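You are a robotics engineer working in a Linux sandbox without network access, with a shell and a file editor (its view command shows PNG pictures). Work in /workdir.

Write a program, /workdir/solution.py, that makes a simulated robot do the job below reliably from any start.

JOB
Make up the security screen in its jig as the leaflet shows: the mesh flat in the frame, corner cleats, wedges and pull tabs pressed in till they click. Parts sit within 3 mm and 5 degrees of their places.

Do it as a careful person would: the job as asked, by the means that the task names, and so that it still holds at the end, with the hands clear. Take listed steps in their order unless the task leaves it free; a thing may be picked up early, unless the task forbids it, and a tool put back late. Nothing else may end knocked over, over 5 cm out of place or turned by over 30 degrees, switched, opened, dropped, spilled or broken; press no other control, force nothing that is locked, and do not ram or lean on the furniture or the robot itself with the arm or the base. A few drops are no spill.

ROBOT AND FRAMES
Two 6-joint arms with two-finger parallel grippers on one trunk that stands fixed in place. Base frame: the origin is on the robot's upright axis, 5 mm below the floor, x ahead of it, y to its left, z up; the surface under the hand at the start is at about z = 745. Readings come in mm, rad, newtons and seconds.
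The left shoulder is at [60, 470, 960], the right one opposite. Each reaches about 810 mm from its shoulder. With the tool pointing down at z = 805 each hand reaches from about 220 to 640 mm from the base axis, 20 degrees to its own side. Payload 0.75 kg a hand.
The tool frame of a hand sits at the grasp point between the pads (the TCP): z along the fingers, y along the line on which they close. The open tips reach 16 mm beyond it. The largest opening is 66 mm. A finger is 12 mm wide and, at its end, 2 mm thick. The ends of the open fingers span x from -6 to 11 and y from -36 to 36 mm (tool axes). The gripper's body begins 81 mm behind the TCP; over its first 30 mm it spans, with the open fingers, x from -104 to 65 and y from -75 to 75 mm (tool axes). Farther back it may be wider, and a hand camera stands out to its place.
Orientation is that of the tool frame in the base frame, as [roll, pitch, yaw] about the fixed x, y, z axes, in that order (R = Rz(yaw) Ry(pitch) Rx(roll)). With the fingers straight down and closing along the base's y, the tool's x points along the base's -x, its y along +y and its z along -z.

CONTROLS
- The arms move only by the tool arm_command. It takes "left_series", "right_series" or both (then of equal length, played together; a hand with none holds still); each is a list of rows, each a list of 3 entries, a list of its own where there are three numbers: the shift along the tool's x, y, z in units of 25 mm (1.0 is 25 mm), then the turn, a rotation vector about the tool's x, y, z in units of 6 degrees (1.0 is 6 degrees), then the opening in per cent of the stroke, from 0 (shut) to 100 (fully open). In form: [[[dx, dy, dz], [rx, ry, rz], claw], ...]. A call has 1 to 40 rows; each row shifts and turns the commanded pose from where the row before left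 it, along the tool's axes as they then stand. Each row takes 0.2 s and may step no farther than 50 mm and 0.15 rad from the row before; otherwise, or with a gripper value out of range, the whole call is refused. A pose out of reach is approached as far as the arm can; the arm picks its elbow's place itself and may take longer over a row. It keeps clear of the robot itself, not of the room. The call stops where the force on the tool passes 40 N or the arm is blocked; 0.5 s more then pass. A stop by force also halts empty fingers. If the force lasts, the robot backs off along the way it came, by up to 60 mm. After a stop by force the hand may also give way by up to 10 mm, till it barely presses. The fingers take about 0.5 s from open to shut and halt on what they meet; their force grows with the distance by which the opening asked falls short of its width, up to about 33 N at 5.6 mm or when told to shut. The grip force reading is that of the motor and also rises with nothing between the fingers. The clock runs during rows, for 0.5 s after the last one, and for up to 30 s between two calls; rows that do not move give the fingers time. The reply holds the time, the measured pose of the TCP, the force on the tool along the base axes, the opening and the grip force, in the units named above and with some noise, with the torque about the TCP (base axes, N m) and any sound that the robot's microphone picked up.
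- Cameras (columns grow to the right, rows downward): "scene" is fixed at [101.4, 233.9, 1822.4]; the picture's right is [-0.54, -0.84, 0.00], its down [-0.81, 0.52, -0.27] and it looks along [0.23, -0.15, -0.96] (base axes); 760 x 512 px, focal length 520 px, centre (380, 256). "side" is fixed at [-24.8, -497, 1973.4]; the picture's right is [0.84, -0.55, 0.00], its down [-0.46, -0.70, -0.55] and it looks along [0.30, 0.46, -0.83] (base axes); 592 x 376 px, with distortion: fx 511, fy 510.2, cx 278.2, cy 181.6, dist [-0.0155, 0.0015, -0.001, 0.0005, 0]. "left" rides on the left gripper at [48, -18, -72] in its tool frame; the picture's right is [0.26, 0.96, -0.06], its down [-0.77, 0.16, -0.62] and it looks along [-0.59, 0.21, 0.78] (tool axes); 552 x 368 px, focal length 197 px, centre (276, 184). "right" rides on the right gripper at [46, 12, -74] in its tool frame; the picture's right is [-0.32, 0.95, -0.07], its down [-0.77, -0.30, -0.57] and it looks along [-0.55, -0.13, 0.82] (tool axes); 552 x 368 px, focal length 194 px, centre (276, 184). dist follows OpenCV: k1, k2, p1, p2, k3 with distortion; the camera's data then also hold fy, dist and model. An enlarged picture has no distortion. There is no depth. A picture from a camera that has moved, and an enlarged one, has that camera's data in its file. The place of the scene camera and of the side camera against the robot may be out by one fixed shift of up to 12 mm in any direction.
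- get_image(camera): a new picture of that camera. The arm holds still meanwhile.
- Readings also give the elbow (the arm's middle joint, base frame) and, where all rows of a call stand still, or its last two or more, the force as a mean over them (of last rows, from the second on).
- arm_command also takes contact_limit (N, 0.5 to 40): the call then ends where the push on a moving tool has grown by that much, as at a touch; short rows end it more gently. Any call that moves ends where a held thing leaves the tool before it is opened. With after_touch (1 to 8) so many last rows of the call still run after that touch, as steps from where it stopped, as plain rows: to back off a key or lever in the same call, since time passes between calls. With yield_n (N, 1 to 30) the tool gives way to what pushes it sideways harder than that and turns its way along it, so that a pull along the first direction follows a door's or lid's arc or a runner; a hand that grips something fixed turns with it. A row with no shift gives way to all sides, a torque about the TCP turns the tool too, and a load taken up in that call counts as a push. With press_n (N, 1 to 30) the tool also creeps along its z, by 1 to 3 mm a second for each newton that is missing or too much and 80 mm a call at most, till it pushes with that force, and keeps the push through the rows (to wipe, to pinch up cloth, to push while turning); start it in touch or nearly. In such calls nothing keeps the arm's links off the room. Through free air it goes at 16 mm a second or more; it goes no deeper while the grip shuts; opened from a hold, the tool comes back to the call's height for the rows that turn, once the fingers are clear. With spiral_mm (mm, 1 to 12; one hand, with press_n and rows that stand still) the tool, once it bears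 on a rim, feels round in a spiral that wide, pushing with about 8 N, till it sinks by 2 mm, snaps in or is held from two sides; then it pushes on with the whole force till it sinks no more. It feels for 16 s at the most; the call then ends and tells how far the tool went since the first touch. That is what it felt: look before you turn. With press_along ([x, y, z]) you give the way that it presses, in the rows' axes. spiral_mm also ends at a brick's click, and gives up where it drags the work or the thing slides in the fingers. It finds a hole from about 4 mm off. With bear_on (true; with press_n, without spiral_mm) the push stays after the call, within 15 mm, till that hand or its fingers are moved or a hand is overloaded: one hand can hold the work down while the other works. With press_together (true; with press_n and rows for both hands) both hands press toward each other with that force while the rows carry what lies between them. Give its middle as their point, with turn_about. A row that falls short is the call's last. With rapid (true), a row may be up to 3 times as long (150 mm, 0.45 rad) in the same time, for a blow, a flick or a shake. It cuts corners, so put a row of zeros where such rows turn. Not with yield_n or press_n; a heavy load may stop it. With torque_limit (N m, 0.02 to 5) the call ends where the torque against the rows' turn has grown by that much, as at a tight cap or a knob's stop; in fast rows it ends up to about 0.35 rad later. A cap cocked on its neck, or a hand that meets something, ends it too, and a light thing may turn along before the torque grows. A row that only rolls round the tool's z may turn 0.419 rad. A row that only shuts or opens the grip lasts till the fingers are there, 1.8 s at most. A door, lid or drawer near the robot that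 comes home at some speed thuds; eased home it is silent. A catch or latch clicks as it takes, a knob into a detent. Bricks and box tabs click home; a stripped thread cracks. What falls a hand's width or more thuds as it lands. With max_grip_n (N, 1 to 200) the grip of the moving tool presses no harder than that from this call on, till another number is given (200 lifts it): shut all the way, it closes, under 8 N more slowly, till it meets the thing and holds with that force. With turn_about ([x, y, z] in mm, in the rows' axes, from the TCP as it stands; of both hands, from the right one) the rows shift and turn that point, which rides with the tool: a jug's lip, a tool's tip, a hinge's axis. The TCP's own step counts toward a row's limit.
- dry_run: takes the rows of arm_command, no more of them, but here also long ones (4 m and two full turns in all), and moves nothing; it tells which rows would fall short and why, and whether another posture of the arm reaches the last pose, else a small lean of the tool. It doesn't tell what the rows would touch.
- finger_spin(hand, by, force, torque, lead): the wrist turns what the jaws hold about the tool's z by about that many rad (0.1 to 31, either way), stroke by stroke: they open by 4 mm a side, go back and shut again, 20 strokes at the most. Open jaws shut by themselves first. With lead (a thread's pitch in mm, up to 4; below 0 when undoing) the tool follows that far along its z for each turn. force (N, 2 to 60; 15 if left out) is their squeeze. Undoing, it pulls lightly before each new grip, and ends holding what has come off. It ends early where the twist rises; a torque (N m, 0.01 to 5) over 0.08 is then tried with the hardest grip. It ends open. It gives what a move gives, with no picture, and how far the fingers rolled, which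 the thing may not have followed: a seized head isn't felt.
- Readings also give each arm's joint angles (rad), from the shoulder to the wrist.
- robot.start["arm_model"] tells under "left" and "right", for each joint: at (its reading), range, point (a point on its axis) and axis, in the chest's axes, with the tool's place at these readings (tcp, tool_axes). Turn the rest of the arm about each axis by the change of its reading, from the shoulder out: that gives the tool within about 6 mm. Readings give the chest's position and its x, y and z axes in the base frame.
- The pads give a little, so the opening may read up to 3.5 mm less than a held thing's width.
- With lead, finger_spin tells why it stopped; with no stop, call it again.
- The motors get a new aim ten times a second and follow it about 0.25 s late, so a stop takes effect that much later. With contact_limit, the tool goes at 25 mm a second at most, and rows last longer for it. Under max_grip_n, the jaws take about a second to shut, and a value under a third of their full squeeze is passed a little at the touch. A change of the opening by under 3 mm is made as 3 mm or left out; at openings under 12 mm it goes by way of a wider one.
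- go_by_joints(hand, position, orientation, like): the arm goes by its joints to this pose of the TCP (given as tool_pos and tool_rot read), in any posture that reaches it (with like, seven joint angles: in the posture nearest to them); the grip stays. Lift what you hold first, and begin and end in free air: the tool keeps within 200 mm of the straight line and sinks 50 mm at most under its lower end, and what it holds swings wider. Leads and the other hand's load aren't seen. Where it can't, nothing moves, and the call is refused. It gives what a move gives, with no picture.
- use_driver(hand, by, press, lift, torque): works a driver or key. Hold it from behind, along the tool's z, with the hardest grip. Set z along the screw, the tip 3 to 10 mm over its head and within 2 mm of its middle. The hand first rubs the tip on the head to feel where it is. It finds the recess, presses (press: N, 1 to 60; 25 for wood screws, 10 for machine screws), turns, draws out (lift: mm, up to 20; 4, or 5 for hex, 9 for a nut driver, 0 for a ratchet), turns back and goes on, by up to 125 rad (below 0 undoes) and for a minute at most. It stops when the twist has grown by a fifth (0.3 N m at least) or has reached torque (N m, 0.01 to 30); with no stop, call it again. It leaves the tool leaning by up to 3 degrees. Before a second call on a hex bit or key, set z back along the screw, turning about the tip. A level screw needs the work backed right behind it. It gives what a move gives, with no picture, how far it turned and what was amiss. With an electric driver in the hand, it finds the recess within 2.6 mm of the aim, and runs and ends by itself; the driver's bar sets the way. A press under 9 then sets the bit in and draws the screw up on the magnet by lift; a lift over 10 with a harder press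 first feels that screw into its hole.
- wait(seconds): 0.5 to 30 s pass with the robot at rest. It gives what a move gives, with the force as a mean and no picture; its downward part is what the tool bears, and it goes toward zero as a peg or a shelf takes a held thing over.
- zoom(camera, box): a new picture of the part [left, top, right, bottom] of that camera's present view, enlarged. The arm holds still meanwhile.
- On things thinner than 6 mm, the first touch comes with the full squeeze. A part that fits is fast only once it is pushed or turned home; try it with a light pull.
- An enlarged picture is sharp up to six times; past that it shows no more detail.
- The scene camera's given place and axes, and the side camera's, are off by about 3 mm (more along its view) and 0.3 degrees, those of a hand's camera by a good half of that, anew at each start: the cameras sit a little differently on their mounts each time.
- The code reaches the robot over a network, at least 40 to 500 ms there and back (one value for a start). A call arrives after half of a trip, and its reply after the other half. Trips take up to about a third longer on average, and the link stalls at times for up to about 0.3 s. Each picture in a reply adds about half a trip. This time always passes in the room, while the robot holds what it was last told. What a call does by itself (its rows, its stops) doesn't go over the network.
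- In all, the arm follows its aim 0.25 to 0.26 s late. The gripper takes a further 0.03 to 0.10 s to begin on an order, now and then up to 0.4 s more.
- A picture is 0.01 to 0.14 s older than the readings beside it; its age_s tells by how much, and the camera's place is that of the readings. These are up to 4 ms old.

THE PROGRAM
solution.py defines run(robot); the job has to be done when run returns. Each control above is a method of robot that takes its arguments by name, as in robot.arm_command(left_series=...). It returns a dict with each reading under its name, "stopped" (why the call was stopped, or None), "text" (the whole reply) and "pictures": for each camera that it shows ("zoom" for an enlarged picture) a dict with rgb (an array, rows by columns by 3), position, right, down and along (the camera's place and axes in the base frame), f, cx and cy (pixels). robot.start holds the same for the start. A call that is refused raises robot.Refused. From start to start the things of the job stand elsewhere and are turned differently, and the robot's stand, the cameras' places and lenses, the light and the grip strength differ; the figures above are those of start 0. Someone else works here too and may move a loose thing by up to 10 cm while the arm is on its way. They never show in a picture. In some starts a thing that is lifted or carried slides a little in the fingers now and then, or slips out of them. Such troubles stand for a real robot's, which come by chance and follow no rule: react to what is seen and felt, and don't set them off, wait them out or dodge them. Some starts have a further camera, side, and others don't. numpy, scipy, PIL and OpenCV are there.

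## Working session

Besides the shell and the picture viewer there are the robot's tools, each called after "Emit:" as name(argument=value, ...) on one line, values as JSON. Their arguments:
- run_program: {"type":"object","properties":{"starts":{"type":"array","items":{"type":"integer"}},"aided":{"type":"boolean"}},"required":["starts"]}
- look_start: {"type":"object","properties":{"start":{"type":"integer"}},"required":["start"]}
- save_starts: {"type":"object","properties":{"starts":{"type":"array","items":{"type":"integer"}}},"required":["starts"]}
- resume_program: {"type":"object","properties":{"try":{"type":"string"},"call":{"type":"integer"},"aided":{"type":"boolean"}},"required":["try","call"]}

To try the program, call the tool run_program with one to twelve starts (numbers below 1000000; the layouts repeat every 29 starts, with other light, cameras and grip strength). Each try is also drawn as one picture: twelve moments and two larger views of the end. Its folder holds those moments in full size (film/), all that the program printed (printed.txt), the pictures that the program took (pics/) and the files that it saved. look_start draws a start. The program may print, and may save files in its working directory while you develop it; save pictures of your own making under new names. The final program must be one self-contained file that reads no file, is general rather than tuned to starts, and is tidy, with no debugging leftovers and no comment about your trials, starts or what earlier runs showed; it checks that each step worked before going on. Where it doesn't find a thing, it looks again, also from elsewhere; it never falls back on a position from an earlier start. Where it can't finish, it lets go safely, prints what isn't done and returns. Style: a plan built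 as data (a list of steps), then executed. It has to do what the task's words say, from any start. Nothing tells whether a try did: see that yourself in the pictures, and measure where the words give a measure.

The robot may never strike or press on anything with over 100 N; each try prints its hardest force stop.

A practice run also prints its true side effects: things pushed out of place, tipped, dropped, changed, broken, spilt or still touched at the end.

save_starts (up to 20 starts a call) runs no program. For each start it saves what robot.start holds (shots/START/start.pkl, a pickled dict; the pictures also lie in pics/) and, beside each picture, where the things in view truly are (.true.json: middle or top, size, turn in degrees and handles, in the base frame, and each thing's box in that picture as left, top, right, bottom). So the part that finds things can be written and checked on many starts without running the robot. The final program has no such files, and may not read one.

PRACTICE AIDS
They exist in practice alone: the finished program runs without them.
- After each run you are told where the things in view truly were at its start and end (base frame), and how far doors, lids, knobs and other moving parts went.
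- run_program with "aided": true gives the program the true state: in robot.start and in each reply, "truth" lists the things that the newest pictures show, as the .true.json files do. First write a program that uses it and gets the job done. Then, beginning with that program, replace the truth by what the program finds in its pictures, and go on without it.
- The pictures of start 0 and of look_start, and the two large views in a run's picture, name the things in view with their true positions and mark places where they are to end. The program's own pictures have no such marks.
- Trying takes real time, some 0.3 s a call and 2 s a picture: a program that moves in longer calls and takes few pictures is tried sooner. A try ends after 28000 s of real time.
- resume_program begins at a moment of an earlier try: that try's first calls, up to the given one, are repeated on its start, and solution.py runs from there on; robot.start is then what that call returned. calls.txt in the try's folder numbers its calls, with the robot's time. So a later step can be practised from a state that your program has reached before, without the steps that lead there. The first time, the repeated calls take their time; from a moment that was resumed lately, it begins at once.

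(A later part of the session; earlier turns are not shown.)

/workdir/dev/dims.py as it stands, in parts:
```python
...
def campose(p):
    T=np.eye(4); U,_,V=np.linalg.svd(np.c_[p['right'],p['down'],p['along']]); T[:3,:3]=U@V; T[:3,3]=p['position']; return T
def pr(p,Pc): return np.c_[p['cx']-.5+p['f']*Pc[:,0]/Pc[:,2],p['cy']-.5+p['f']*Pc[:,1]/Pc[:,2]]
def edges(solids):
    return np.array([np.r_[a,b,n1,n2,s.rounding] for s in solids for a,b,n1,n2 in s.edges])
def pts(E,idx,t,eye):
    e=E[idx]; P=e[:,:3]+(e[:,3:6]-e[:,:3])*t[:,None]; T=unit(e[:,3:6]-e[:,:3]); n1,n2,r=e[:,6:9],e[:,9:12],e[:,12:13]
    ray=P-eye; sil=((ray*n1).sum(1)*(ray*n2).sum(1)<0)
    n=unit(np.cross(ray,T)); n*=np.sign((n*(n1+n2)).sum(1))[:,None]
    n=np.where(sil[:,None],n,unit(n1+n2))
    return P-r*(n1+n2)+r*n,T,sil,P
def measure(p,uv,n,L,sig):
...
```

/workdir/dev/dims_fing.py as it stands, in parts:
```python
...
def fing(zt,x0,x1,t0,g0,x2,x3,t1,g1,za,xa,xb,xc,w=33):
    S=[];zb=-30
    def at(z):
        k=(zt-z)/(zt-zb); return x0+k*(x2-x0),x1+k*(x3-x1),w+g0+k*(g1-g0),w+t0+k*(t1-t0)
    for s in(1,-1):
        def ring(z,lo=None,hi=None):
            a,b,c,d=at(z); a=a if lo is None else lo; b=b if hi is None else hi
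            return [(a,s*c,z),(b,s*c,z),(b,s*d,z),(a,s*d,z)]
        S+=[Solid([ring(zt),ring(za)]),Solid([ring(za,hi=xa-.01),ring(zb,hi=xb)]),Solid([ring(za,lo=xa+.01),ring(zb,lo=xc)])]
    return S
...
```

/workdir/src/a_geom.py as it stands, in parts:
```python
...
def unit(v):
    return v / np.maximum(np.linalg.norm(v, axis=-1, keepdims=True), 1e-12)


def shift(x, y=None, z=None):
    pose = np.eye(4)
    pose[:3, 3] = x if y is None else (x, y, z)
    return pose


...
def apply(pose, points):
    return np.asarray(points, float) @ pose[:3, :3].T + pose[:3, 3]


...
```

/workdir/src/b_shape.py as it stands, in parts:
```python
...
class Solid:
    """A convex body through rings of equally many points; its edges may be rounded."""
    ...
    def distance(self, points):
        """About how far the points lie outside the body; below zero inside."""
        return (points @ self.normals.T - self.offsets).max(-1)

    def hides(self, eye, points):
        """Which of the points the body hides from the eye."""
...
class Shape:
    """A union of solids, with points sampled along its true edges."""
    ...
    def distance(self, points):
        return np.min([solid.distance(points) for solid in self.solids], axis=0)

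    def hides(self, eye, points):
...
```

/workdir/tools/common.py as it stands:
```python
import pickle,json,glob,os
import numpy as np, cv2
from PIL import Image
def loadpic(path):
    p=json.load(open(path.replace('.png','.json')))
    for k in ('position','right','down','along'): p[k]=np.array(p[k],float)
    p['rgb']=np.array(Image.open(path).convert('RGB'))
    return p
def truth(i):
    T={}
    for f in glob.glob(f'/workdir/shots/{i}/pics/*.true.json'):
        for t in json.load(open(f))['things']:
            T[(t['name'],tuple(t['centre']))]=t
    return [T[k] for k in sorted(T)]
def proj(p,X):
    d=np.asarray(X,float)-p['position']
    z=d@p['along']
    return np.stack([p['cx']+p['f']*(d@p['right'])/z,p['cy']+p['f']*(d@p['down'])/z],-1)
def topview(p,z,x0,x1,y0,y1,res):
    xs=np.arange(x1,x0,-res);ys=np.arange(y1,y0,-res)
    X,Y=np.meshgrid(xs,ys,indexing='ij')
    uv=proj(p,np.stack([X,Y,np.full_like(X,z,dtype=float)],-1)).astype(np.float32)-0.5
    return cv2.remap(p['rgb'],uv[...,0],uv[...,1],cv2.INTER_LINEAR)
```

Emit:
run_program(starts=[0,1,3,4,5,7,8,9,10,11,12,14], aided=true)

```text
start 0: the program ran to its end; ended at 104 s after 84 calls; force stops 0; side effects: none; picture: runs/008_start0/film.png
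truly, at the start (base frame, mm): long frame bar middle [675.0, 393.0, 752.0], turned 54.0 degrees; short frame bar middle [364.0, 419.0, 752.0], turned -74.0 degrees; long frame bar middle [510.0, 473.0, 752.0], turned -66.0 degrees; short frame bar middle [299.0, 354.0, 752.0], turned -75.0 degrees; steel mesh sheet middle [523.0, -199.0, 772.0], turned -80.0 degrees; corner cleat middle [291.0, 573.0, 753.0], turned 123.0 degrees; long mesh wedge middle [398.0, -228.0, 761.0], turned -85.0 degrees; corner cleat middle [224.0, 391.0, 753.0], turned 1.0 degrees; short mesh wedge middle [314.0, -235.0, 761.0], turned 95.0 degrees; pull tab middle [292.0, -8.0, 752.0], turned -11.0 degrees; corner cleat middle [287.0, 169.0, 753.0], turned 87.0 degrees; long mesh wedge middle [356.0, -231.0, 761.0], turned -85.0 degrees; corner cleat middle [252.0, 77.0, 753.0], turned 25.0 degrees; short mesh wedge middle [473.0, -66.0, 752.0], turned 3.0 degrees; pull tab middle [294.0, -72.0, 752.0], turned -77.0 degrees; wedge board middle [335.0, -233.0, 753.0], turned -85.0 degrees
truly, at the end (base frame, mm): long frame bar middle [675.0, 393.0, 752.0], turned 54.0 degrees; short frame bar middle [364.0, 419.0, 752.0], turned -74.0 degrees; long frame bar middle [510.0, 473.0, 752.0], turned -66.0 degrees; short frame bar middle [299.0, 354.0, 752.0], turned -75.0 degrees; steel mesh sheet middle [523.0, -199.0, 772.0], turned -80.0 degrees; corner cleat middle [291.0, 573.0, 753.0], turned 123.0 degrees; long mesh wedge middle [398.0, -228.0, 761.0], turned -85.0 degrees; corner cleat middle [224.0, 391.0, 753.0], turned 1.0 degrees; short mesh wedge middle [314.0, -235.0, 761.0], turned 95.0 degrees; pull tab middle [292.0, -8.0, 752.0], turned -11.0 degrees; corner cleat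 middle [287.0, 169.0, 753.0], turned 87.0 degrees; long mesh wedge middle [356.0, -231.0, 761.0], turned -85.0 degrees; corner cleat middle [252.0, 77.0, 753.0], turned 25.0 degrees; short mesh wedge middle [473.0, -66.0, 752.0], turned 3.0 degrees; pull tab middle [294.0, -72.0, 752.0], turned -77.0 degrees; wedge board middle [335.0, -233.0, 753.0], turned -85.0 degrees

start 1: the program ran to its end; ended at 60 s after 48 calls; force stops 0; side effects: none; picture: runs/008_start1/film.png
truly, at the start (base frame, mm): long frame bar middle [493.0, 303.0, 748.0], turned -98.0 degrees; short frame bar middle [563.0, 285.0, 748.0], turned 74.0 degrees; long frame bar middle [668.0, 284.0, 748.0], turned -92.0 degrees; short frame bar middle [376.0, 269.0, 748.0], turned -73.0 degrees; steel mesh sheet middle [599.0, -198.0, 770.0], turned -120.0 degrees; corner cleat middle [348.0, 444.0, 748.0], turned 139.0 degrees; long mesh wedge middle [466.0, -270.0, 757.0], turned -75.0 degrees; corner cleat middle [380.0, 41.0, 748.0], turned 116.0 degrees; short mesh wedge middle [390.0, -291.0, 757.0], turned 105.0 degrees; pull tab middle [313.0, 42.0, 747.0], turned -80.0 degrees; corner cleat middle [323.0, 258.0, 748.0], turned -85.0 degrees; long mesh wedge middle [428.0, -281.0, 757.0], turned -75.0 degrees; corner cleat middle [325.0, 177.0, 748.0], turned -179.0 degrees; short mesh wedge middle [353.0, -105.0, 748.0], turned 37.0 degrees; pull tab middle [377.0, 108.0, 747.0], turned 97.0 degrees; wedge board middle [409.0, -286.0, 748.0], turned -75.0 degrees
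truly, at the end (base frame, mm): long frame bar middle [493.0, 303.0, 748.0], turned -98.0 degrees; short frame bar middle [563.0, 285.0, 748.0], turned 74.0 degrees; long frame bar middle [668.0, 284.0, 748.0], turned -92.0 degrees; short frame bar middle [376.0, 269.0, 748.0], turned -73.0 degrees; steel mesh sheet middle [599.0, -198.0, 770.0], turned -120.0 degrees; corner cleat middle [348.0, 444.0, 748.0], turned 139.0 degrees; long mesh wedge middle [466.0, -270.0, 757.0], turned -75.0 degrees; corner cleat middle [380.0, 41.0, 748.0], turned 116.0 degrees; short mesh wedge middle [390.0, -291.0, 757.0], turned 105.0 degrees; pull tab middle [313.0, 42.0, 747.0], turned -80.0 degrees; corner cleat middle [323.0, 258.0, 748.0], turned -85.0 degrees; long mesh wedge middle [428.0, -281.0, 757.0], turned -75.0 degrees; corner cleat middle [325.0, 177.0, 748.0], turned -179.0 degrees; short mesh wedge middle [353.0, -105.0, 748.0], turned 37.0 degrees; pull tab middle [377.0, 108.0, 747.0], turned 97.0 degrees; wedge board middle [409.0, -286.0, 748.0], turned -75.0 degrees

start 3: the program ran to its end; ended at 50 s after 48 calls; force stops 0; side effects: none; picture: runs/008_start3/film.png
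truly, at the start (base frame, mm): long frame bar middle [632.0, 351.0, 756.0], turned -99.0 degrees; short frame bar middle [506.0, 390.0, 756.0], turned 74.0 degrees; long frame bar middle [398.0, 357.0, 756.0], turned 74.0 degrees; short frame bar middle [325.0, 328.0, 756.0], turned -113.0 degrees; steel mesh sheet middle [532.0, -178.0, 775.0], turned -65.0 degrees; corner cleat middle [315.0, 549.0, 757.0], turned -100.0 degrees; long mesh wedge middle [373.0, -280.0, 765.0], turned -102.0 degrees; corner cleat middle [579.0, 29.0, 757.0], turned 59.0 degrees; short mesh wedge middle [294.0, -263.0, 765.0], turned 78.0 degrees; pull tab middle [279.0, 170.0, 756.0], turned -10.0 degrees; corner cleat middle [240.0, 224.0, 757.0], turned 84.0 degrees; long mesh wedge middle [333.0, -272.0, 765.0], turned -102.0 degrees; corner cleat middle [261.0, -64.0, 757.0], turned -32.0 degrees; short mesh wedge middle [267.0, -140.0, 756.0], turned 171.0 degrees; pull tab middle [255.0, 469.0, 756.0], turned 52.0 degrees; mesh rest middle [537.0, -177.0, 762.0], turned -82.0 degrees
truly, at the end (base frame, mm): long frame bar middle [632.0, 351.0, 756.0], turned -99.0 degrees; short frame bar middle [506.0, 390.0, 756.0], turned 74.0 degrees; long frame bar middle [398.0, 357.0, 756.0], turned 74.0 degrees; short frame bar middle [325.0, 328.0, 756.0], turned -113.0 degrees; steel mesh sheet middle [532.0, -178.0, 775.0], turned -65.0 degrees; corner cleat middle [315.0, 549.0, 757.0], turned -100.0 degrees; long mesh wedge middle [373.0, -280.0, 765.0], turned -102.0 degrees; corner cleat middle [579.0, 29.0, 757.0], turned 59.0 degrees; short mesh wedge middle [294.0, -263.0, 765.0], turned 78.0 degrees; pull tab middle [279.0, 170.0, 756.0], turned -10.0 degrees;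 corner cleat middle [240.0, 224.0, 757.0], turned 84.0 degrees; long mesh wedge middle [333.0, -272.0, 765.0], turned -102.0 degrees; corner cleat middle [261.0, -64.0, 757.0], turned -32.0 degrees; short mesh wedge middle [267.0, -140.0, 756.0], turned 171.0 degrees; pull tab middle [255.0, 469.0, 756.0], turned 52.0 degrees; wedge board middle [314.0, -267.0, 757.0], turned -102.0 degrees

start 4: the program ran to its end; ended at 68 s after 48 calls; force stops 0; side effects: none; picture: runs/008_start4/film.png
truly, at the start (base frame, mm): long frame bar middle [470.0, 408.0, 744.0], turned 97.0 degrees; short frame bar middle [675.0, 153.0, 744.0], turned -81.0 degrees; long frame bar middle [583.0, 329.0, 744.0], turned -83.0 degrees; short frame bar middle [390.0, 325.0, 744.0], turned -112.0 degrees; steel mesh sheet middle [614.0, -211.0, 764.0], turned -116.0 degrees; corner cleat middle [334.0, -138.0, 745.0], turned 22.0 degrees; long mesh wedge middle [448.0, -315.0, 753.0], turned -98.0 degrees; corner cleat middle [362.0, 144.0, 745.0], turned 30.0 degrees; short mesh wedge middle [464.0, -153.0, 744.0], turned -174.0 degrees; pull tab middle [308.0, 203.0, 744.0], turned -114.0 degrees; corner cleat middle [376.0, 26.0, 745.0], turned -98.0 degrees; long mesh wedge middle [410.0, -295.0, 753.0], turned -97.0 degrees; corner cleat middle [304.0, 44.0, 745.0], turned 77.0 degrees; short mesh wedge middle [328.0, -285.0, 753.0], turned 83.0 degrees; pull tab middle [339.0, 466.0, 744.0], turned 124.0 degrees; wedge board middle [389.0, -293.0, 745.0], turned -97.0 degrees
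truly, at the end (base frame, mm): long frame bar middle [470.0, 408.0, 744.0], turned 97.0 degrees; short frame bar middle [675.0, 153.0, 744.0], turned -81.0 degrees; long frame bar middle [583.0, 329.0, 744.0], turned -83.0 degrees; short frame bar middle [390.0, 325.0, 744.0], turned -112.0 degrees; steel mesh sheet middle [614.0, -211.0, 764.0], turned -116.0 degrees; corner cleat middle [334.0, -138.0, 745.0], turned 22.0 degrees; long mesh wedge middle [448.0, -315.0, 753.0], turned -98.0 degrees; corner cleat middle [362.0, 144.0, 745.0], turned 30.0 degrees; short mesh wedge middle [464.0, -153.0, 744.0], turned -174.0 degrees; pull tab middle [308.0, 203.0, 744.0], turned -114.0 degrees; corner cleat middle [376.0, 26.0, 745.0], turned -98.0 degrees; long mesh wedge middle [410.0, -295.0, 753.0], turned -97.0 degrees; corner cleat middle [304.0, 44.0, 745.0], turned 77.0 degrees; short mesh wedge middle [328.0, -285.0, 753.0], turned 83.0 degrees; pull tab middle [339.0, 466.0, 744.0], turned 124.0 degrees; wedge board middle [389.0, -293.0, 745.0], turned -97.0 degrees

start 5: the program ran to its end; ended at 114 s after 84 calls; force stops 0; side effects: none; picture: runs/008_start5/film.png
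truly, at the start (base frame, mm): long frame bar middle [448.0, 195.0, 746.0], turned -101.0 degrees; short frame bar middle [573.0, 142.0, 746.0], turned 93.0 degrees; long frame bar middle [505.0, 220.0, 746.0], turned 79.0 degrees; short frame bar middle [634.0, 198.0, 746.0], turned -77.0 degrees; steel mesh sheet middle [586.0, -474.0, 766.0], turned 70.0 degrees; corner cleat middle [428.0, 47.0, 746.0], turned -55.0 degrees; long mesh wedge middle [407.0, -451.0, 755.0], turned -103.0 degrees; corner cleat middle [388.0, 247.0, 746.0], turned -97.0 degrees; short mesh wedge middle [408.0, -305.0, 746.0], turned 176.0 degrees; pull tab middle [379.0, 413.0, 745.0], turned 39.0 degrees; corner cleat middle [331.0, -192.0, 746.0], turned 88.0 degrees; long mesh wedge middle [367.0, -442.0, 755.0], turned -103.0 degrees; corner cleat middle [343.0, -47.0, 746.0], turned -60.0 degrees; short mesh wedge middle [298.0, -298.0, 746.0], turned -127.0 degrees; pull tab middle [359.0, 115.0, 745.0], turned 73.0 degrees
truly, at the end (base frame, mm): long frame bar middle [448.0, 195.0, 746.0], turned -101.0 degrees; short frame bar middle [573.0, 142.0, 746.0], turned 93.0 degrees; long frame bar middle [505.0, 220.0, 746.0], turned 79.0 degrees; short frame bar middle [634.0, 198.0, 746.0], turned -77.0 degrees; steel mesh sheet middle [586.0, -474.0, 766.0], turned 70.0 degrees; corner cleat middle [428.0, 47.0, 746.0], turned -55.0 degrees; long mesh wedge middle [407.0, -451.0, 755.0], turned -103.0 degrees; corner cleat middle [388.0, 247.0, 746.0], turned -97.0 degrees; short mesh wedge middle [408.0, -305.0, 746.0], turned 176.0 degrees; pull tab middle [379.0, 413.0, 745.0], turned 39.0 degrees; corner cleat middle [331.0, -192.0, 746.0], turned 88.0 degrees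; long mesh wedge middle [367.0, -442.0, 755.0], turned -103.0 degrees; corner cleat middle [343.0, -47.0, 746.0], turned -60.0 degrees; short mesh wedge middle [298.0, -298.0, 746.0], turned -127.0 degrees; pull tab middle [359.0, 115.0, 745.0], turned 73.0 degrees; wedge board middle [347.0, -438.0, 747.0], turned -103.0 degrees

start 7: the program ran to its end; ended at 95 s after 84 calls; force stops 0; side effects: none; picture: runs/008_start7/film.png
truly, at the start (base frame, mm): long frame bar middle [736.0, 373.0, 748.0], turned -104.0 degrees; short frame bar middle [539.0, 334.0, 748.0], turned -85.0 degrees; long frame bar middle [609.0, 249.0, 748.0], turned -91.0 degrees; short frame bar middle [469.0, 275.0, 748.0], turned -94.0 degrees; steel mesh sheet middle [599.0, -322.0, 769.0], turned -89.0 degrees; corner cleat middle [457.0, 420.0, 749.0], turned 173.0 degrees; long mesh wedge middle [497.0, -350.0, 758.0], turned -93.0 degrees; corner cleat middle [377.0, 320.0, 749.0], turned 94.0 degrees; short mesh wedge middle [353.0, -191.0, 748.0], turned 64.0 degrees; pull tab middle [502.0, 171.0, 747.0], turned -153.0 degrees; corner cleat middle [377.0, 198.0, 749.0], turned -108.0 degrees; long mesh wedge middle [452.0, -348.0, 758.0], turned -93.0 degrees; corner cleat middle [386.0, 77.0, 749.0], turned 167.0 degrees; short mesh wedge middle [311.0, -357.0, 748.0], turned 86.0 degrees; pull tab middle [360.0, -74.0, 747.0], turned 84.0 degrees; wedge board middle [429.0, -347.0, 749.0], turned -93.0 degrees
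truly, at the end (base frame, mm): long frame bar middle [736.0, 373.0, 748.0], turned -104.0 degrees; short frame bar middle [539.0, 334.0, 748.0], turned -85.0 degrees; long frame bar middle [609.0, 249.0, 748.0], turned -91.0 degrees; short frame bar middle [469.0, 275.0, 748.0], turned -94.0 degrees; steel mesh sheet middle [599.0, -322.0, 769.0], turned -89.0 degrees; corner cleat middle [457.0, 420.0, 749.0], turned 173.0 degrees; long mesh wedge middle [497.0, -350.0, 758.0], turned -93.0 degrees; corner cleat middle [377.0, 320.0, 749.0], turned 94.0 degrees; short mesh wedge middle [353.0, -191.0, 748.0], turned 64.0 degrees; pull tab middle [502.0, 171.0, 747.0], turned -153.0 degrees; corner cleat middle [377.0, 198.0, 749.0], turned -108.0 degrees; long mesh wedge middle [452.0, -348.0, 758.0], turned -93.0 degrees; corner cleat middle [386.0, 77.0, 749.0], turned 167.0 degrees; short mesh wedge middle [311.0, -357.0, 748.0], turned 86.0 degrees; pull tab middle [360.0, -74.0, 747.0], turned 84.0 degrees; wedge board middle [429.0, -347.0, 749.0], turned -93.0 degrees

start 8: the program ran to its end; ended at 61 s after 48 calls; force stops 0; side effects: none; picture: runs/008_start8/film.png
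truly, at the start (base frame, mm): long frame bar middle [570.0, 437.0, 743.0], turned -93.0 degrees; short frame bar middle [505.0, 291.0, 743.0], turned 86.0 degrees; long frame bar middle [700.0, 468.0, 743.0], turned -61.0 degrees; short frame bar middle [398.0, 334.0, 743.0], turned -84.0 degrees; steel mesh sheet middle [670.0, -276.0, 763.0], turned 71.0 degrees; corner cleat middle [345.0, 523.0, 744.0], turned -177.0 degrees; long mesh wedge middle [525.0, -280.0, 753.0], turned -88.0 degrees; corner cleat middle [337.0, 365.0, 744.0], turned -119.0 degrees; short mesh wedge middle [380.0, -40.0, 744.0], turned -42.0 degrees; pull tab middle [322.0, -120.0, 743.0], turned -106.0 degrees; corner cleat middle [338.0, 268.0, 744.0], turned -63.0 degrees; long mesh wedge middle [481.0, -282.0, 753.0], turned -88.0 degrees; corner cleat middle [337.0, 164.0, 744.0], turned 16.0 degrees; short mesh wedge middle [334.0, -238.0, 744.0], turned 102.0 degrees; pull tab middle [375.0, -154.0, 743.0], turned -162.0 degrees; wedge board middle [458.0, -283.0, 744.0], turned -88.0 degrees
truly, at the end (base frame, mm): long frame bar middle [570.0, 437.0, 743.0], turned -93.0 degrees; short frame bar middle [505.0, 291.0, 743.0], turned 86.0 degrees; long frame bar middle [700.0, 468.0, 743.0], turned -61.0 degrees; short frame bar middle [398.0, 334.0, 743.0], turned -84.0 degrees; steel mesh sheet middle [670.0, -276.0, 763.0], turned 71.0 degrees; corner cleat middle [345.0, 523.0, 744.0], turned -177.0 degrees; long mesh wedge middle [525.0, -280.0, 753.0], turned -88.0 degrees; corner cleat middle [337.0, 365.0, 744.0], turned -119.0 degrees; short mesh wedge middle [380.0, -40.0, 744.0], turned -42.0 degrees; pull tab middle [322.0, -120.0, 743.0], turned -106.0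 degrees; corner cleat middle [338.0, 268.0, 744.0], turned -63.0 degrees; long mesh wedge middle [481.0, -282.0, 753.0], turned -88.0 degrees; corner cleat middle [337.0, 164.0, 744.0], turned 16.0 degrees; short mesh wedge middle [334.0, -238.0, 744.0], turned 102.0 degrees; pull tab middle [375.0, -154.0, 743.0], turned -162.0 degrees; wedge board middle [458.0, -283.0, 744.0], turned -88.0 degrees

start 9: the program ran to its end; ended at 59 s after 48 calls; force stops 0; side effects: none; picture: runs/008_start9/film.png
truly, at the start (base frame, mm): long frame bar middle [465.0, 392.0, 743.0], turned 105.0 degrees; short frame bar middle [550.0, 469.0, 743.0], turned 94.0 degrees; long frame bar middle [628.0, 418.0, 743.0], turned -92.0 degrees; short frame bar middle [371.0, 507.0, 743.0], turned 106.0 degrees; steel mesh sheet middle [558.0, -196.0, 761.0], turned -78.0 degrees; corner cleat middle [268.0, 503.0, 744.0], turned -48.0 degrees; long mesh wedge middle [450.0, -239.0, 754.0], turned -85.0 degrees; corner cleat middle [389.0, 299.0, 744.0], turned -87.0 degrees; short mesh wedge middle [360.0, -247.0, 754.0], turned 95.0 degrees; pull tab middle [353.0, 87.0, 743.0], turned -150.0 degrees; corner cleat middle [301.0, 310.0, 744.0], turned -58.0 degrees; long mesh wedge middle [657.0, -118.0, 744.0], turned 85.0 degrees; corner cleat middle [311.0, 15.0, 744.0], turned 93.0 degrees; short mesh wedge middle [315.0, -251.0, 754.0], turned 95.0 degrees; pull tab middle [312.0, 190.0, 743.0], turned -111.0 degrees; wedge board middle [382.0, -245.0, 745.0], turned -85.0 degrees
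truly, at the end (base frame, mm): long frame bar middle [465.0, 392.0, 743.0], turned 105.0 degrees; short frame bar middle [550.0, 469.0, 743.0], turned 94.0 degrees; long frame bar middle [628.0, 418.0, 743.0], turned -92.0 degrees; short frame bar middle [371.0, 507.0, 743.0], turned 106.0 degrees; steel mesh sheet middle [558.0, -196.0, 761.0], turned -78.0 degrees; corner cleat middle [268.0, 503.0, 744.0], turned -48.0 degrees; long mesh wedge middle [450.0, -239.0, 754.0], turned -85.0 degrees; corner cleat middle [389.0, 299.0, 744.0], turned -87.0 degrees; short mesh wedge middle [360.0, -247.0, 754.0], turned 95.0 degrees; pull tab middle [353.0, 87.0, 743.0], turned -150.0 degrees; corner cleat middle [301.0, 310.0, 744.0], turned -58.0 degrees; long mesh wedge middle [657.0, -118.0, 744.0], turned 85.0 degrees; corner cleat middle [311.0, 15.0, 744.0], turned 93.0 degrees; short mesh wedge middle [315.0, -251.0, 754.0], turned 95.0 degrees; pull tab middle [312.0, 190.0, 743.0], turned -111.0 degrees; wedge board middle [382.0, -245.0, 745.0], turned -85.0 degrees

start 10: the program ran to its end; ended at 59 s after 48 calls; force stops 0; side effects: none; picture: runs/008_start10/film.png
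truly, at the start (base frame, mm): long frame bar middle [403.0, 147.0, 751.0], turned -94.0 degrees; short frame bar middle [528.0, 226.0, 751.0], turned 76.0 degrees; long frame bar middle [474.0, 289.0, 751.0], turned -97.0 degrees; short frame bar middle [609.0, 137.0, 751.0], turned -98.0 degrees; steel mesh sheet middle [579.0, -419.0, 772.0], turned 116.0 degrees; corner cleat middle [352.0, -36.0, 752.0], turned -60.0 degrees; long mesh wedge middle [473.0, -448.0, 760.0], turned -93.0 degrees; corner cleat middle [321.0, 174.0, 752.0], turned 162.0 degrees; short mesh wedge middle [723.0, -388.0, 751.0], turned 63.0 degrees; pull tab middle [376.0, -169.0, 750.0], turned -151.0 degrees; corner cleat middle [329.0, 66.0, 752.0], turned -81.0 degrees; long mesh wedge middle [431.0, -454.0, 760.0], turned -93.0 degrees; corner cleat middle [595.0, -275.0, 752.0], turned -86.0 degrees; short mesh wedge middle [441.0, -286.0, 751.0], turned -10.0 degrees; pull tab middle [393.0, 315.0, 750.0], turned -90.0 degrees; wedge board middle [411.0, -445.0, 752.0], turned -93.0 degrees
truly, at the end (base frame, mm): long frame bar middle [403.0, 147.0, 751.0], turned -94.0 degrees; short frame bar middle [528.0, 226.0, 751.0], turned 76.0 degrees; long frame bar middle [474.0, 289.0, 751.0], turned -97.0 degrees; short frame bar middle [609.0, 137.0, 751.0], turned -98.0 degrees; steel mesh sheet middle [579.0, -419.0, 772.0], turned 116.0 degrees; corner cleat middle [352.0, -36.0, 752.0], turned -60.0 degrees; long mesh wedge middle [473.0, -448.0, 760.0], turned -93.0 degrees; corner cleat middle [321.0, 174.0, 752.0], turned 162.0 degrees; short mesh wedge middle [723.0, -388.0, 751.0], turned 63.0 degrees; pull tab middle [376.0, -169.0, 750.0], turned -151.0 degrees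; corner cleat middle [329.0, 66.0, 752.0], turned -81.0 degrees; long mesh wedge middle [431.0, -454.0, 760.0], turned -93.0 degrees; corner cleat middle [595.0, -275.0, 752.0], turned -86.0 degrees; short mesh wedge middle [441.0, -286.0, 751.0], turned -10.0 degrees; pull tab middle [393.0, 315.0, 750.0], turned -90.0 degrees; wedge board middle [411.0, -445.0, 752.0], turned -93.0 degrees

start 11: the program ran to its end; ended at 53 s after 48 calls; force stops 0; side effects: none; picture: runs/008_start11/film.png
truly, at the start (base frame, mm): long frame bar middle [642.0, 349.0, 742.0], turned 55.0 degrees; short frame bar middle [478.0, 296.0, 742.0], turned -83.0 degrees; long frame bar middle [406.0, 342.0, 742.0], turned 84.0 degrees; short frame bar middle [549.0, 399.0, 742.0], turned -87.0 degrees; steel mesh sheet middle [583.0, -217.0, 764.0], turned 78.0 degrees; corner cleat middle [335.0, -135.0, 743.0], turned 41.0 degrees; long mesh wedge middle [464.0, -252.0, 752.0], turned -87.0 degrees; corner cleat middle [320.0, 298.0, 743.0], turned -75.0 degrees; short mesh wedge middle [379.0, -264.0, 752.0], turned -88.0 degrees; pull tab middle [325.0, 107.0, 742.0], turned 46.0 degrees; corner cleat middle [328.0, 175.0, 743.0], turned 169.0 degrees; long mesh wedge middle [421.0, -258.0, 752.0], turned -87.0 degrees; corner cleat middle [373.0, -17.0, 743.0], turned -151.0 degrees; short mesh wedge middle [284.0, -188.0, 743.0], turned -89.0 degrees; pull tab middle [317.0, 388.0, 742.0], turned -54.0 degrees; wedge board middle [400.0, -263.0, 744.0], turned -87.0 degrees
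truly, at the end (base frame, mm): long frame bar middle [642.0, 349.0, 742.0], turned 55.0 degrees; short frame bar middle [478.0, 296.0, 742.0], turned -83.0 degrees; long frame bar middle [406.0, 342.0, 742.0], turned 84.0 degrees; short frame bar middle [549.0, 399.0, 742.0], turned -87.0 degrees; steel mesh sheet middle [583.0, -217.0, 764.0], turned 78.0 degrees; corner cleat middle [335.0, -135.0, 743.0], turned 41.0 degrees; long mesh wedge middle [464.0, -252.0, 752.0], turned -87.0 degrees; corner cleat middle [320.0, 298.0, 743.0], turned -75.0 degrees; short mesh wedge middle [379.0, -264.0, 752.0], turned -88.0 degrees; pull tab middle [325.0, 107.0, 742.0], turned 46.0 degrees; corner cleat middle [328.0, 175.0, 743.0], turned 169.0 degrees; long mesh wedge middle [421.0, -258.0, 752.0], turned -87.0 degrees; corner cleat middle [373.0, -17.0, 743.0], turned -151.0 degrees; short mesh wedge middle [284.0, -188.0, 743.0], turned -89.0 degrees; pull tab middle [317.0, 388.0, 742.0], turned -54.0 degrees; wedge board middle [400.0, -263.0, 744.0], turned -87.0 degrees

start 12: the program ran to its end; ended at 67 s after 48 calls; force stops 0; side effects: none; picture: runs/008_start12/film.png
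truly, at the start (base frame, mm): long frame bar middle [654.0, 299.0, 742.0], turned -107.0 degrees; short frame bar middle [425.0, 299.0, 742.0], turned -98.0 degrees; long frame bar middle [356.0, 318.0, 742.0], turned 89.0 degrees; short frame bar middle [526.0, 303.0, 742.0], turned -78.0 degrees; steel mesh sheet middle [596.0, -310.0, 764.0], turned 107.0 degrees; corner cleat middle [321.0, 479.0, 743.0], turned 169.0 degrees; long mesh wedge middle [452.0, -293.0, 752.0], turned -66.0 degrees; corner cleat middle [297.0, 316.0, 743.0], turned -110.0 degrees; short mesh wedge middle [343.0, -263.0, 752.0], turned 113.0 degrees; pull tab middle [312.0, 125.0, 742.0], turned -35.0 degrees; corner cleat middle [325.0, -54.0, 743.0], turned -18.0 degrees; long mesh wedge middle [611.0, -143.0, 742.0], turned 14.0 degrees; corner cleat middle [349.0, 34.0, 743.0], turned -119.0 degrees; short mesh wedge middle [331.0, -346.0, 752.0], turned -66.0 degrees; pull tab middle [328.0, -162.0, 742.0], turned 115.0 degrees; wedge board middle [392.0, -320.0, 743.0], turned -66.0 degrees
truly, at the end (base frame, mm): long frame bar middle [654.0, 299.0, 742.0], turned -107.0 degrees; short frame bar middle [425.0, 299.0, 742.0], turned -98.0 degrees; long frame bar middle [356.0, 318.0, 742.0], turned 89.0 degrees; short frame bar middle [526.0, 303.0, 742.0], turned -78.0 degrees; steel mesh sheet middle [596.0, -310.0, 764.0], turned 107.0 degrees; corner cleat middle [321.0, 479.0, 743.0], turned 169.0 degrees; long mesh wedge middle [452.0, -293.0, 752.0], turned -66.0 degrees; corner cleat middle [297.0, 316.0, 743.0], turned -110.0 degrees; short mesh wedge middle [343.0, -263.0, 752.0], turned 113.0 degrees; pull tab middle [312.0, 125.0, 742.0], turned -35.0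 degrees; corner cleat middle [325.0, -54.0, 743.0], turned -18.0 degrees; long mesh wedge middle [611.0, -143.0, 742.0], turned 14.0 degrees; corner cleat middle [349.0, 34.0, 743.0], turned -119.0 degrees; short mesh wedge middle [331.0, -346.0, 752.0], turned -66.0 degrees; pull tab middle [328.0, -162.0, 742.0], turned 115.0 degrees; wedge board middle [392.0, -320.0, 743.0], turned -66.0 degrees

start 14: the program ran to its end; ended at 57 s after 48 calls; force stops 0; side effects: none; picture: runs/008_start14/film.png
truly, at the start (base frame, mm): long frame bar middle [629.0, 203.0, 742.0], turned -116.0 degrees; short frame bar middle [462.0, 268.0, 742.0], turned -108.0 degrees; long frame bar middle [524.0, 201.0, 742.0], turned 67.0 degrees; short frame bar middle [372.0, 239.0, 742.0], turned -87.0 degrees; steel mesh sheet middle [508.0, -443.0, 763.0], turned 91.0 degrees; corner cleat middle [322.0, 388.0, 742.0], turned 19.0 degrees; long mesh wedge middle [463.0, -263.0, 742.0], turned -7.0 degrees; corner cleat middle [308.0, 174.0, 742.0], turned 178.0 degrees; short mesh wedge middle [279.0, -394.0, 752.0], turned 76.0 degrees; pull tab middle [291.0, -34.0, 741.0], turned -109.0 degrees; corner cleat middle [253.0, -141.0, 742.0], turned -107.0 degrees; long mesh wedge middle [320.0, -416.0, 752.0], turned -104.0 degrees; corner cleat middle [251.0, -243.0, 742.0], turned -113.0 degrees; short mesh wedge middle [298.0, -210.0, 742.0], turned 85.0 degrees; pull tab middle [311.0, 116.0, 741.0], turned 3.0 degrees; wedge board middle [301.0, -400.0, 743.0], turned -104.0 degrees
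truly, at the end (base frame, mm): long frame bar middle [629.0, 203.0, 742.0], turned -116.0 degrees; short frame bar middle [462.0, 268.0, 742.0], turned -108.0 degrees; long frame bar middle [524.0, 201.0, 742.0], turned 67.0 degrees; short frame bar middle [372.0, 239.0, 742.0], turned -87.0 degrees; steel mesh sheet middle [508.0, -443.0, 763.0], turned 91.0 degrees; corner cleat middle [322.0, 388.0, 742.0], turned 19.0 degrees; long mesh wedge middle [463.0, -263.0, 742.0], turned -7.0 degrees; corner cleat middle [308.0, 174.0, 742.0], turned 178.0 degrees; short mesh wedge middle [279.0, -394.0, 752.0], turned 76.0 degrees; pull tab middle [291.0, -34.0, 741.0], turned -109.0 degrees; corner cleat middle [253.0, -141.0, 742.0], turned -107.0 degrees; long mesh wedge middle [320.0, -416.0, 752.0], turned -104.0 degrees; corner cleat middle [251.0, -243.0, 742.0], turned -113.0 degrees; short mesh wedge middle [298.0, -210.0, 742.0], turned 85.0 degrees; pull tab middle [311.0, 116.0, 741.0], turned 3.0 degrees; wedge board middle [301.0, -400.0, 743.0], turned -104.0 degrees
```

```bash
cd /workdir; ls runs; df -h . | tail -1; du -sh runs
```

```text
002_start3
003_start0
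004_start0
005_start0
006_start0
007_start0
008_start0
008_start1
008_start10
008_start11
008_start12
008_start14
008_start3
008_start4
008_start5
008_start7
008_start8
008_start9
/dev/vda        252G  2.0G   80G   3% /
573M	runs
```

```bash
cd /workdir; cat >> tools/common.py <<'E'
S8=[0,1,3,4,5,7,8,9,10,11,12,14]
def log8(i): return pickle.load(open(f'/workdir/runs/008_start{i}/log.pkl','rb'))
E
python3 - <<'E'
s=open('dev/dims_fing.py').read()
a=s.index('V=[]');
s=s[:a].replace('w=33):','w=0):').replace('for s in(1,-1):','for s in(1,):')+'''
from common import log8,S8
from scipy.sparse import lil_matrix
par=dict(zt=15,x0=-3.2,x1=7.2,t0=1.5,g0=0,x2=-11,x3=20.5,t1=15,g1=0,za=-6,xa=3,xb=-1,xc=10)
names=list(par);x=np.array([par[k] for k in names],float);x0=x.copy()
V=[];nc=0
for i in S8:
    L=log8(i)
    for h in('left','right'):
        for l in [l for l in L if l[0]=='pic' and l[1]==h and l[2]=='open'][:4]:
            s=l[3];p=l[4];T=shift(np.array(s[h+'_tool_pos']));T[:3,:3]=Rotation.from_euler('xyz',s[h+'_tool_rot']).as_matrix()
            V.append(dict(p=p,C=inv(T)@campose(p),w=s[h+'_grip_width']/2,c=nc))
        nc+=1
print([v['w']*2 for v in V[:8]])
off=np.zeros((nc,3))
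def both(x,w):
    S=fing(**dict(zip(names,x)));return [Solid((s.rings+[0,w,0])*[1,g,1]) for g in(1,-1) for s in S]
for sig,free in [(5,0)]*2+[(4,1)]*4+[(3,1)]*3+[(2,1)]*3+[(1.5,1)]*2:
    N=len(x)+3*nc;H=np.zeros((N,N));G=np.zeros(N);cache={}
    for v in V:
        w=round(v['w']*5)/5
        if w not in cache: cache[w]=(edges(both(x,w)),Shape(both(x,w)),[edges(both(x+1e-3*e,w)) for e in np.eye(len(x))])
        E,sh,dE=cache[w];p=v['p'];C=shift(off[v['c']])@v['C'];T=inv(C);eye=C[:3,3]
        cnt=(np.linalg.norm(E[:,:3]-E[:,3:6],axis=1)/1.2).astype(int);idx=np.repeat(np.arange(len(E)),cnt); t=np.concatenate([(np.arange(c)+.5)/c for c in cnt if c])
        P,Tn,sil,P0=pts(E,idx,t,eye);n1=E[idx,6:9];ac=np.cross(Tn,n1)
        filled=sum(sh.distance(P0+0.15*(np.cos(a)*n1+np.sin(a)*ac))<0 for a in (np.arange(24)+.5)*np.pi/12)
        ok=(filled<12)&~sh.hides(eye,P)&(P[:,2]>-24)&sil
        idx,t,P,Tn=idx[ok],t[ok],P[ok],Tn[ok];uv=pr(p,apply(T,P));tg=unit(pr(p,apply(T,P+.01*Tn))-uv);n=np.c_[-tg[:,1],tg[:,0]]
        d,ok,st=measure(p,uv,n,int(2.5*sig+1),sig);J=np.zeros((len(d),N))
        for j in range(len(x)): J[:,j]=((pr(p,apply(T,pts(dE[j],idx,t,eye)[0]))-uv)*n).sum(1)/1e-3*free
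        for j in range(3): J[:,len(x)+3*v['c']+j]=((pr(p,apply(T,P-1e-3*np.eye(3)[j]))-uv)*n).sum(1)/1e-3
        wt=ok*(st>0.15)/(1+(d/(.5*sig))**2)**2*.5;H+=J.T@(J*wt[:,None]);G+=J.T@(wt*d);v.update(uv=uv,d=d,ok=ok,T=T)
    H+=np.diag(np.r_[np.full(len(x),1/9),np.full(3*nc,1/1.2**2)]);G-=np.r_[(x-x0)/9,off.ravel()/1.2**2]
    dx=np.linalg.solve(H,G);x+=dx[:len(x)];off+=dx[len(x):].reshape(-1,3)
print(' '.join('%s=%.2f(%.2f)'%z for z in zip(names,x,np.sqrt(np.diag(np.linalg.inv(H))))));print(off.T)
# silhouette carving of the rest of the finger
g=np.stack(np.meshgrid(np.arange(-30,45,1.5),np.arange(0,45,1.5),np.arange(-85,-15,2.),indexing='ij'),-1);Q=g.reshape(-1,3);hit=np.zeros(len(Q));seen=np.zeros(len(Q))
for v in V:
    br=v['p']['rgb'].max(2)>120
    for s in(1,-1):
        Pc=apply(v['T'],(Q+[0,v['w'],0])*[1,s,1]);uv=np.round(pr(v['p'],Pc)).astype(int);ok=(Pc[:,2]>1)&(uv>=0).all(1)&(uv<[552,368]).all(1)
        hit[ok]+=br[uv[ok,1],uv[ok,0]];seen+=ok
occ=((hit<=0.03*seen)&(seen>5)).reshape(g.shape[:3])
for k in range(0,g.shape[2],2):
    o=occ[:,:,k];print(g[0,0,k,2],[ (float(g[0,j,0,1]),float(g[o[:,j],0,0,0].min()),float(g[o[:,j],0,0,0].max())) for j in(1,6,10,13,16,19) if o[:,j].any()])
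'''
open('dev/dims_fing.py','w').write(s)
E
python3 dev/dims_fing.py
cat > /tmp/a.py <<'E'
import sys; sys.path.insert(0,'tools')
from common import *
out=[]
for i in [5,8,9,10,12,7]:
    T=[l[1] for l in log8(i) if l[0]=='tile']
    p=dict(T[0]);p['rgb']=np.vstack([np.hstack([t['rgb'] for t in T[k*3:k*3+3]]) for k in range(3)])
    if i==5: print([(t['f'],t['cx'],t['cy']) for t in T])
    z=min(t['foot_top_z'][0] for t in truth(i))
    out.append(cv2.resize(topview(p,z+12,180,850,-650,650,1),None,fx=.6,fy=.6,interpolation=cv2.INTER_AREA))
Image.fromarray(np.vstack([np.hstack(out[k*2:k*2+2]) for k in range(3)])).save('/tmp/a.png')
E
rm /tmp/a.png; python3 /tmp/a.py
```

```text
[65.9, 42.9, 23.0, 0.0, 65.9, 42.9, 23.0, 0.0]
zt=15.41(0.27) x0=-1.28(0.25) x1=8.57(0.25) t0=0.62(0.13) g0=-0.17(0.03) x2=-16.31(0.28) x3=17.91(0.25) t1=20.46(0.16) g1=3.61(0.05) za=-5.99(0.74) xa=3.19(0.29) xb=-7.32(0.47) xc=8.48(0.26)
[[-1.95 -0.46  1.28  1.15 -2.67  0.26  1.06 -0.9  -2.47  0.75  1.11 -0.43  1.3   1.53 -0.34 -1.03  1.58  1.13 -0.31  1.05 -0.12  0.09  1.25 -0.89]
 [-1.44 -0.73  0.21  0.44 -1.15 -0.88 -1.32  0.96 -0.28  0.18 -1.68  2.13 -3.2   0.59 -1.67 -0.06 -0.03  0.25  0.57  1.21  0.91 -1.61  1.39  0.22]
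 [-0.1  -1.26  1.03 -0.59  3.8   0.94 -1.59  2.24  2.29  0.2  -0.04  1.52 -1.02 -1.89 -1.95  0.25 -2.2   1.19  0.74  0.43 -2.13 -3.74 -0.14  0.93]]
-85.0 []
-81.0 []
-77.0 []
-73.0 [(15.0, 42.0, 42.0)]
-69.0 [(9.0, 3.0, 27.0), (15.0, 0.0, 25.5), (19.5, 3.0, 22.5), (24.0, 1.5, 21.0)]
-65.0 [(9.0, 9.0, 27.0), (15.0, -30.0, 24.0), (19.5, -30.0, 21.0), (24.0, -30.0, 19.5), (28.5, -30.0, 6.0)]
-61.0 [(9.0, 3.0, 33.0), (15.0, -27.0, 24.0), (19.5, -30.0, 21.0), (24.0, -30.0, 19.5), (28.5, -30.0, 6.0)]
-57.0 [(9.0, -18.0, 31.5), (15.0, -25.5, 30.0), (19.5, -30.0, 27.0), (24.0, -30.0, 21.0), (28.5, -30.0, 10.5)]
-53.0 [(9.0, -24.0, 30.0), (15.0, -30.0, 30.0), (19.5, -30.0, 28.5), (24.0, -30.0, 25.5), (28.5, -30.0, 10.5)]
-49.0 [(9.0, -27.0, 28.5), (15.0, -30.0, 28.5), (19.5, -30.0, 28.5), (24.0, -30.0, 27.0), (28.5, -30.0, 18.0)]
-45.0 [(9.0, -27.0, 25.5), (15.0, -30.0, 25.5), (19.5, -30.0, 25.5), (24.0, -30.0, 24.0), (28.5, -30.0, 19.5)]
-41.0 [(9.0, -25.5, 22.5), (15.0, -30.0, 22.5), (19.5, -30.0, 22.5), (24.0, -30.0, 21.0), (28.5, -30.0, 18.0)]
-37.0 [(9.0, -25.5, 22.5), (15.0, -30.0, 21.0), (19.5, -30.0, 19.5), (24.0, -30.0, 18.0), (28.5, -30.0, 16.5)]
-33.0 [(9.0, -24.0, 21.0), (15.0, -30.0, 19.5), (19.5, -30.0, 18.0), (24.0, -30.0, 16.5), (28.5, -30.0, 15.0)]
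-29.0 [(9.0, -24.0, 19.5), (15.0, -30.0, 18.0), (19.5, -30.0, 16.5), (24.0, -30.0, 13.5), (28.5, -30.0, 12.0)]
-25.0 [(9.0, -22.5, 18.0), (15.0, -30.0, 16.5), (19.5, -30.0, 15.0), (24.0, -30.0, 10.5), (28.5, -30.0, 9.0)]
-21.0 [(9.0, -21.0, 16.5), (15.0, -30.0, 15.0), (19.5, -30.0, 12.0), (24.0, -30.0, 7.5), (28.5, -30.0, 6.0)]
-17.0 [(9.0, -21.0, 15.0), (15.0, -28.5, 13.5), (19.5, -30.0, 9.0), (24.0, -30.0, 4.5), (28.5, -30.0, 3.0)]
[(1681.5, 1139.8, 767.9), (1681.4, 380.0, 767.8), (1681.5, -379.8, 767.9), (1682.0, 1140.2, 256.0), (1681.4, 380.0, 256.0), (1682.0, -380.2, 256.0), (1681.5, 1139.8, -255.9), (1681.4, 380.0, -255.8), (1681.5, -379.8, -255.9)]
```

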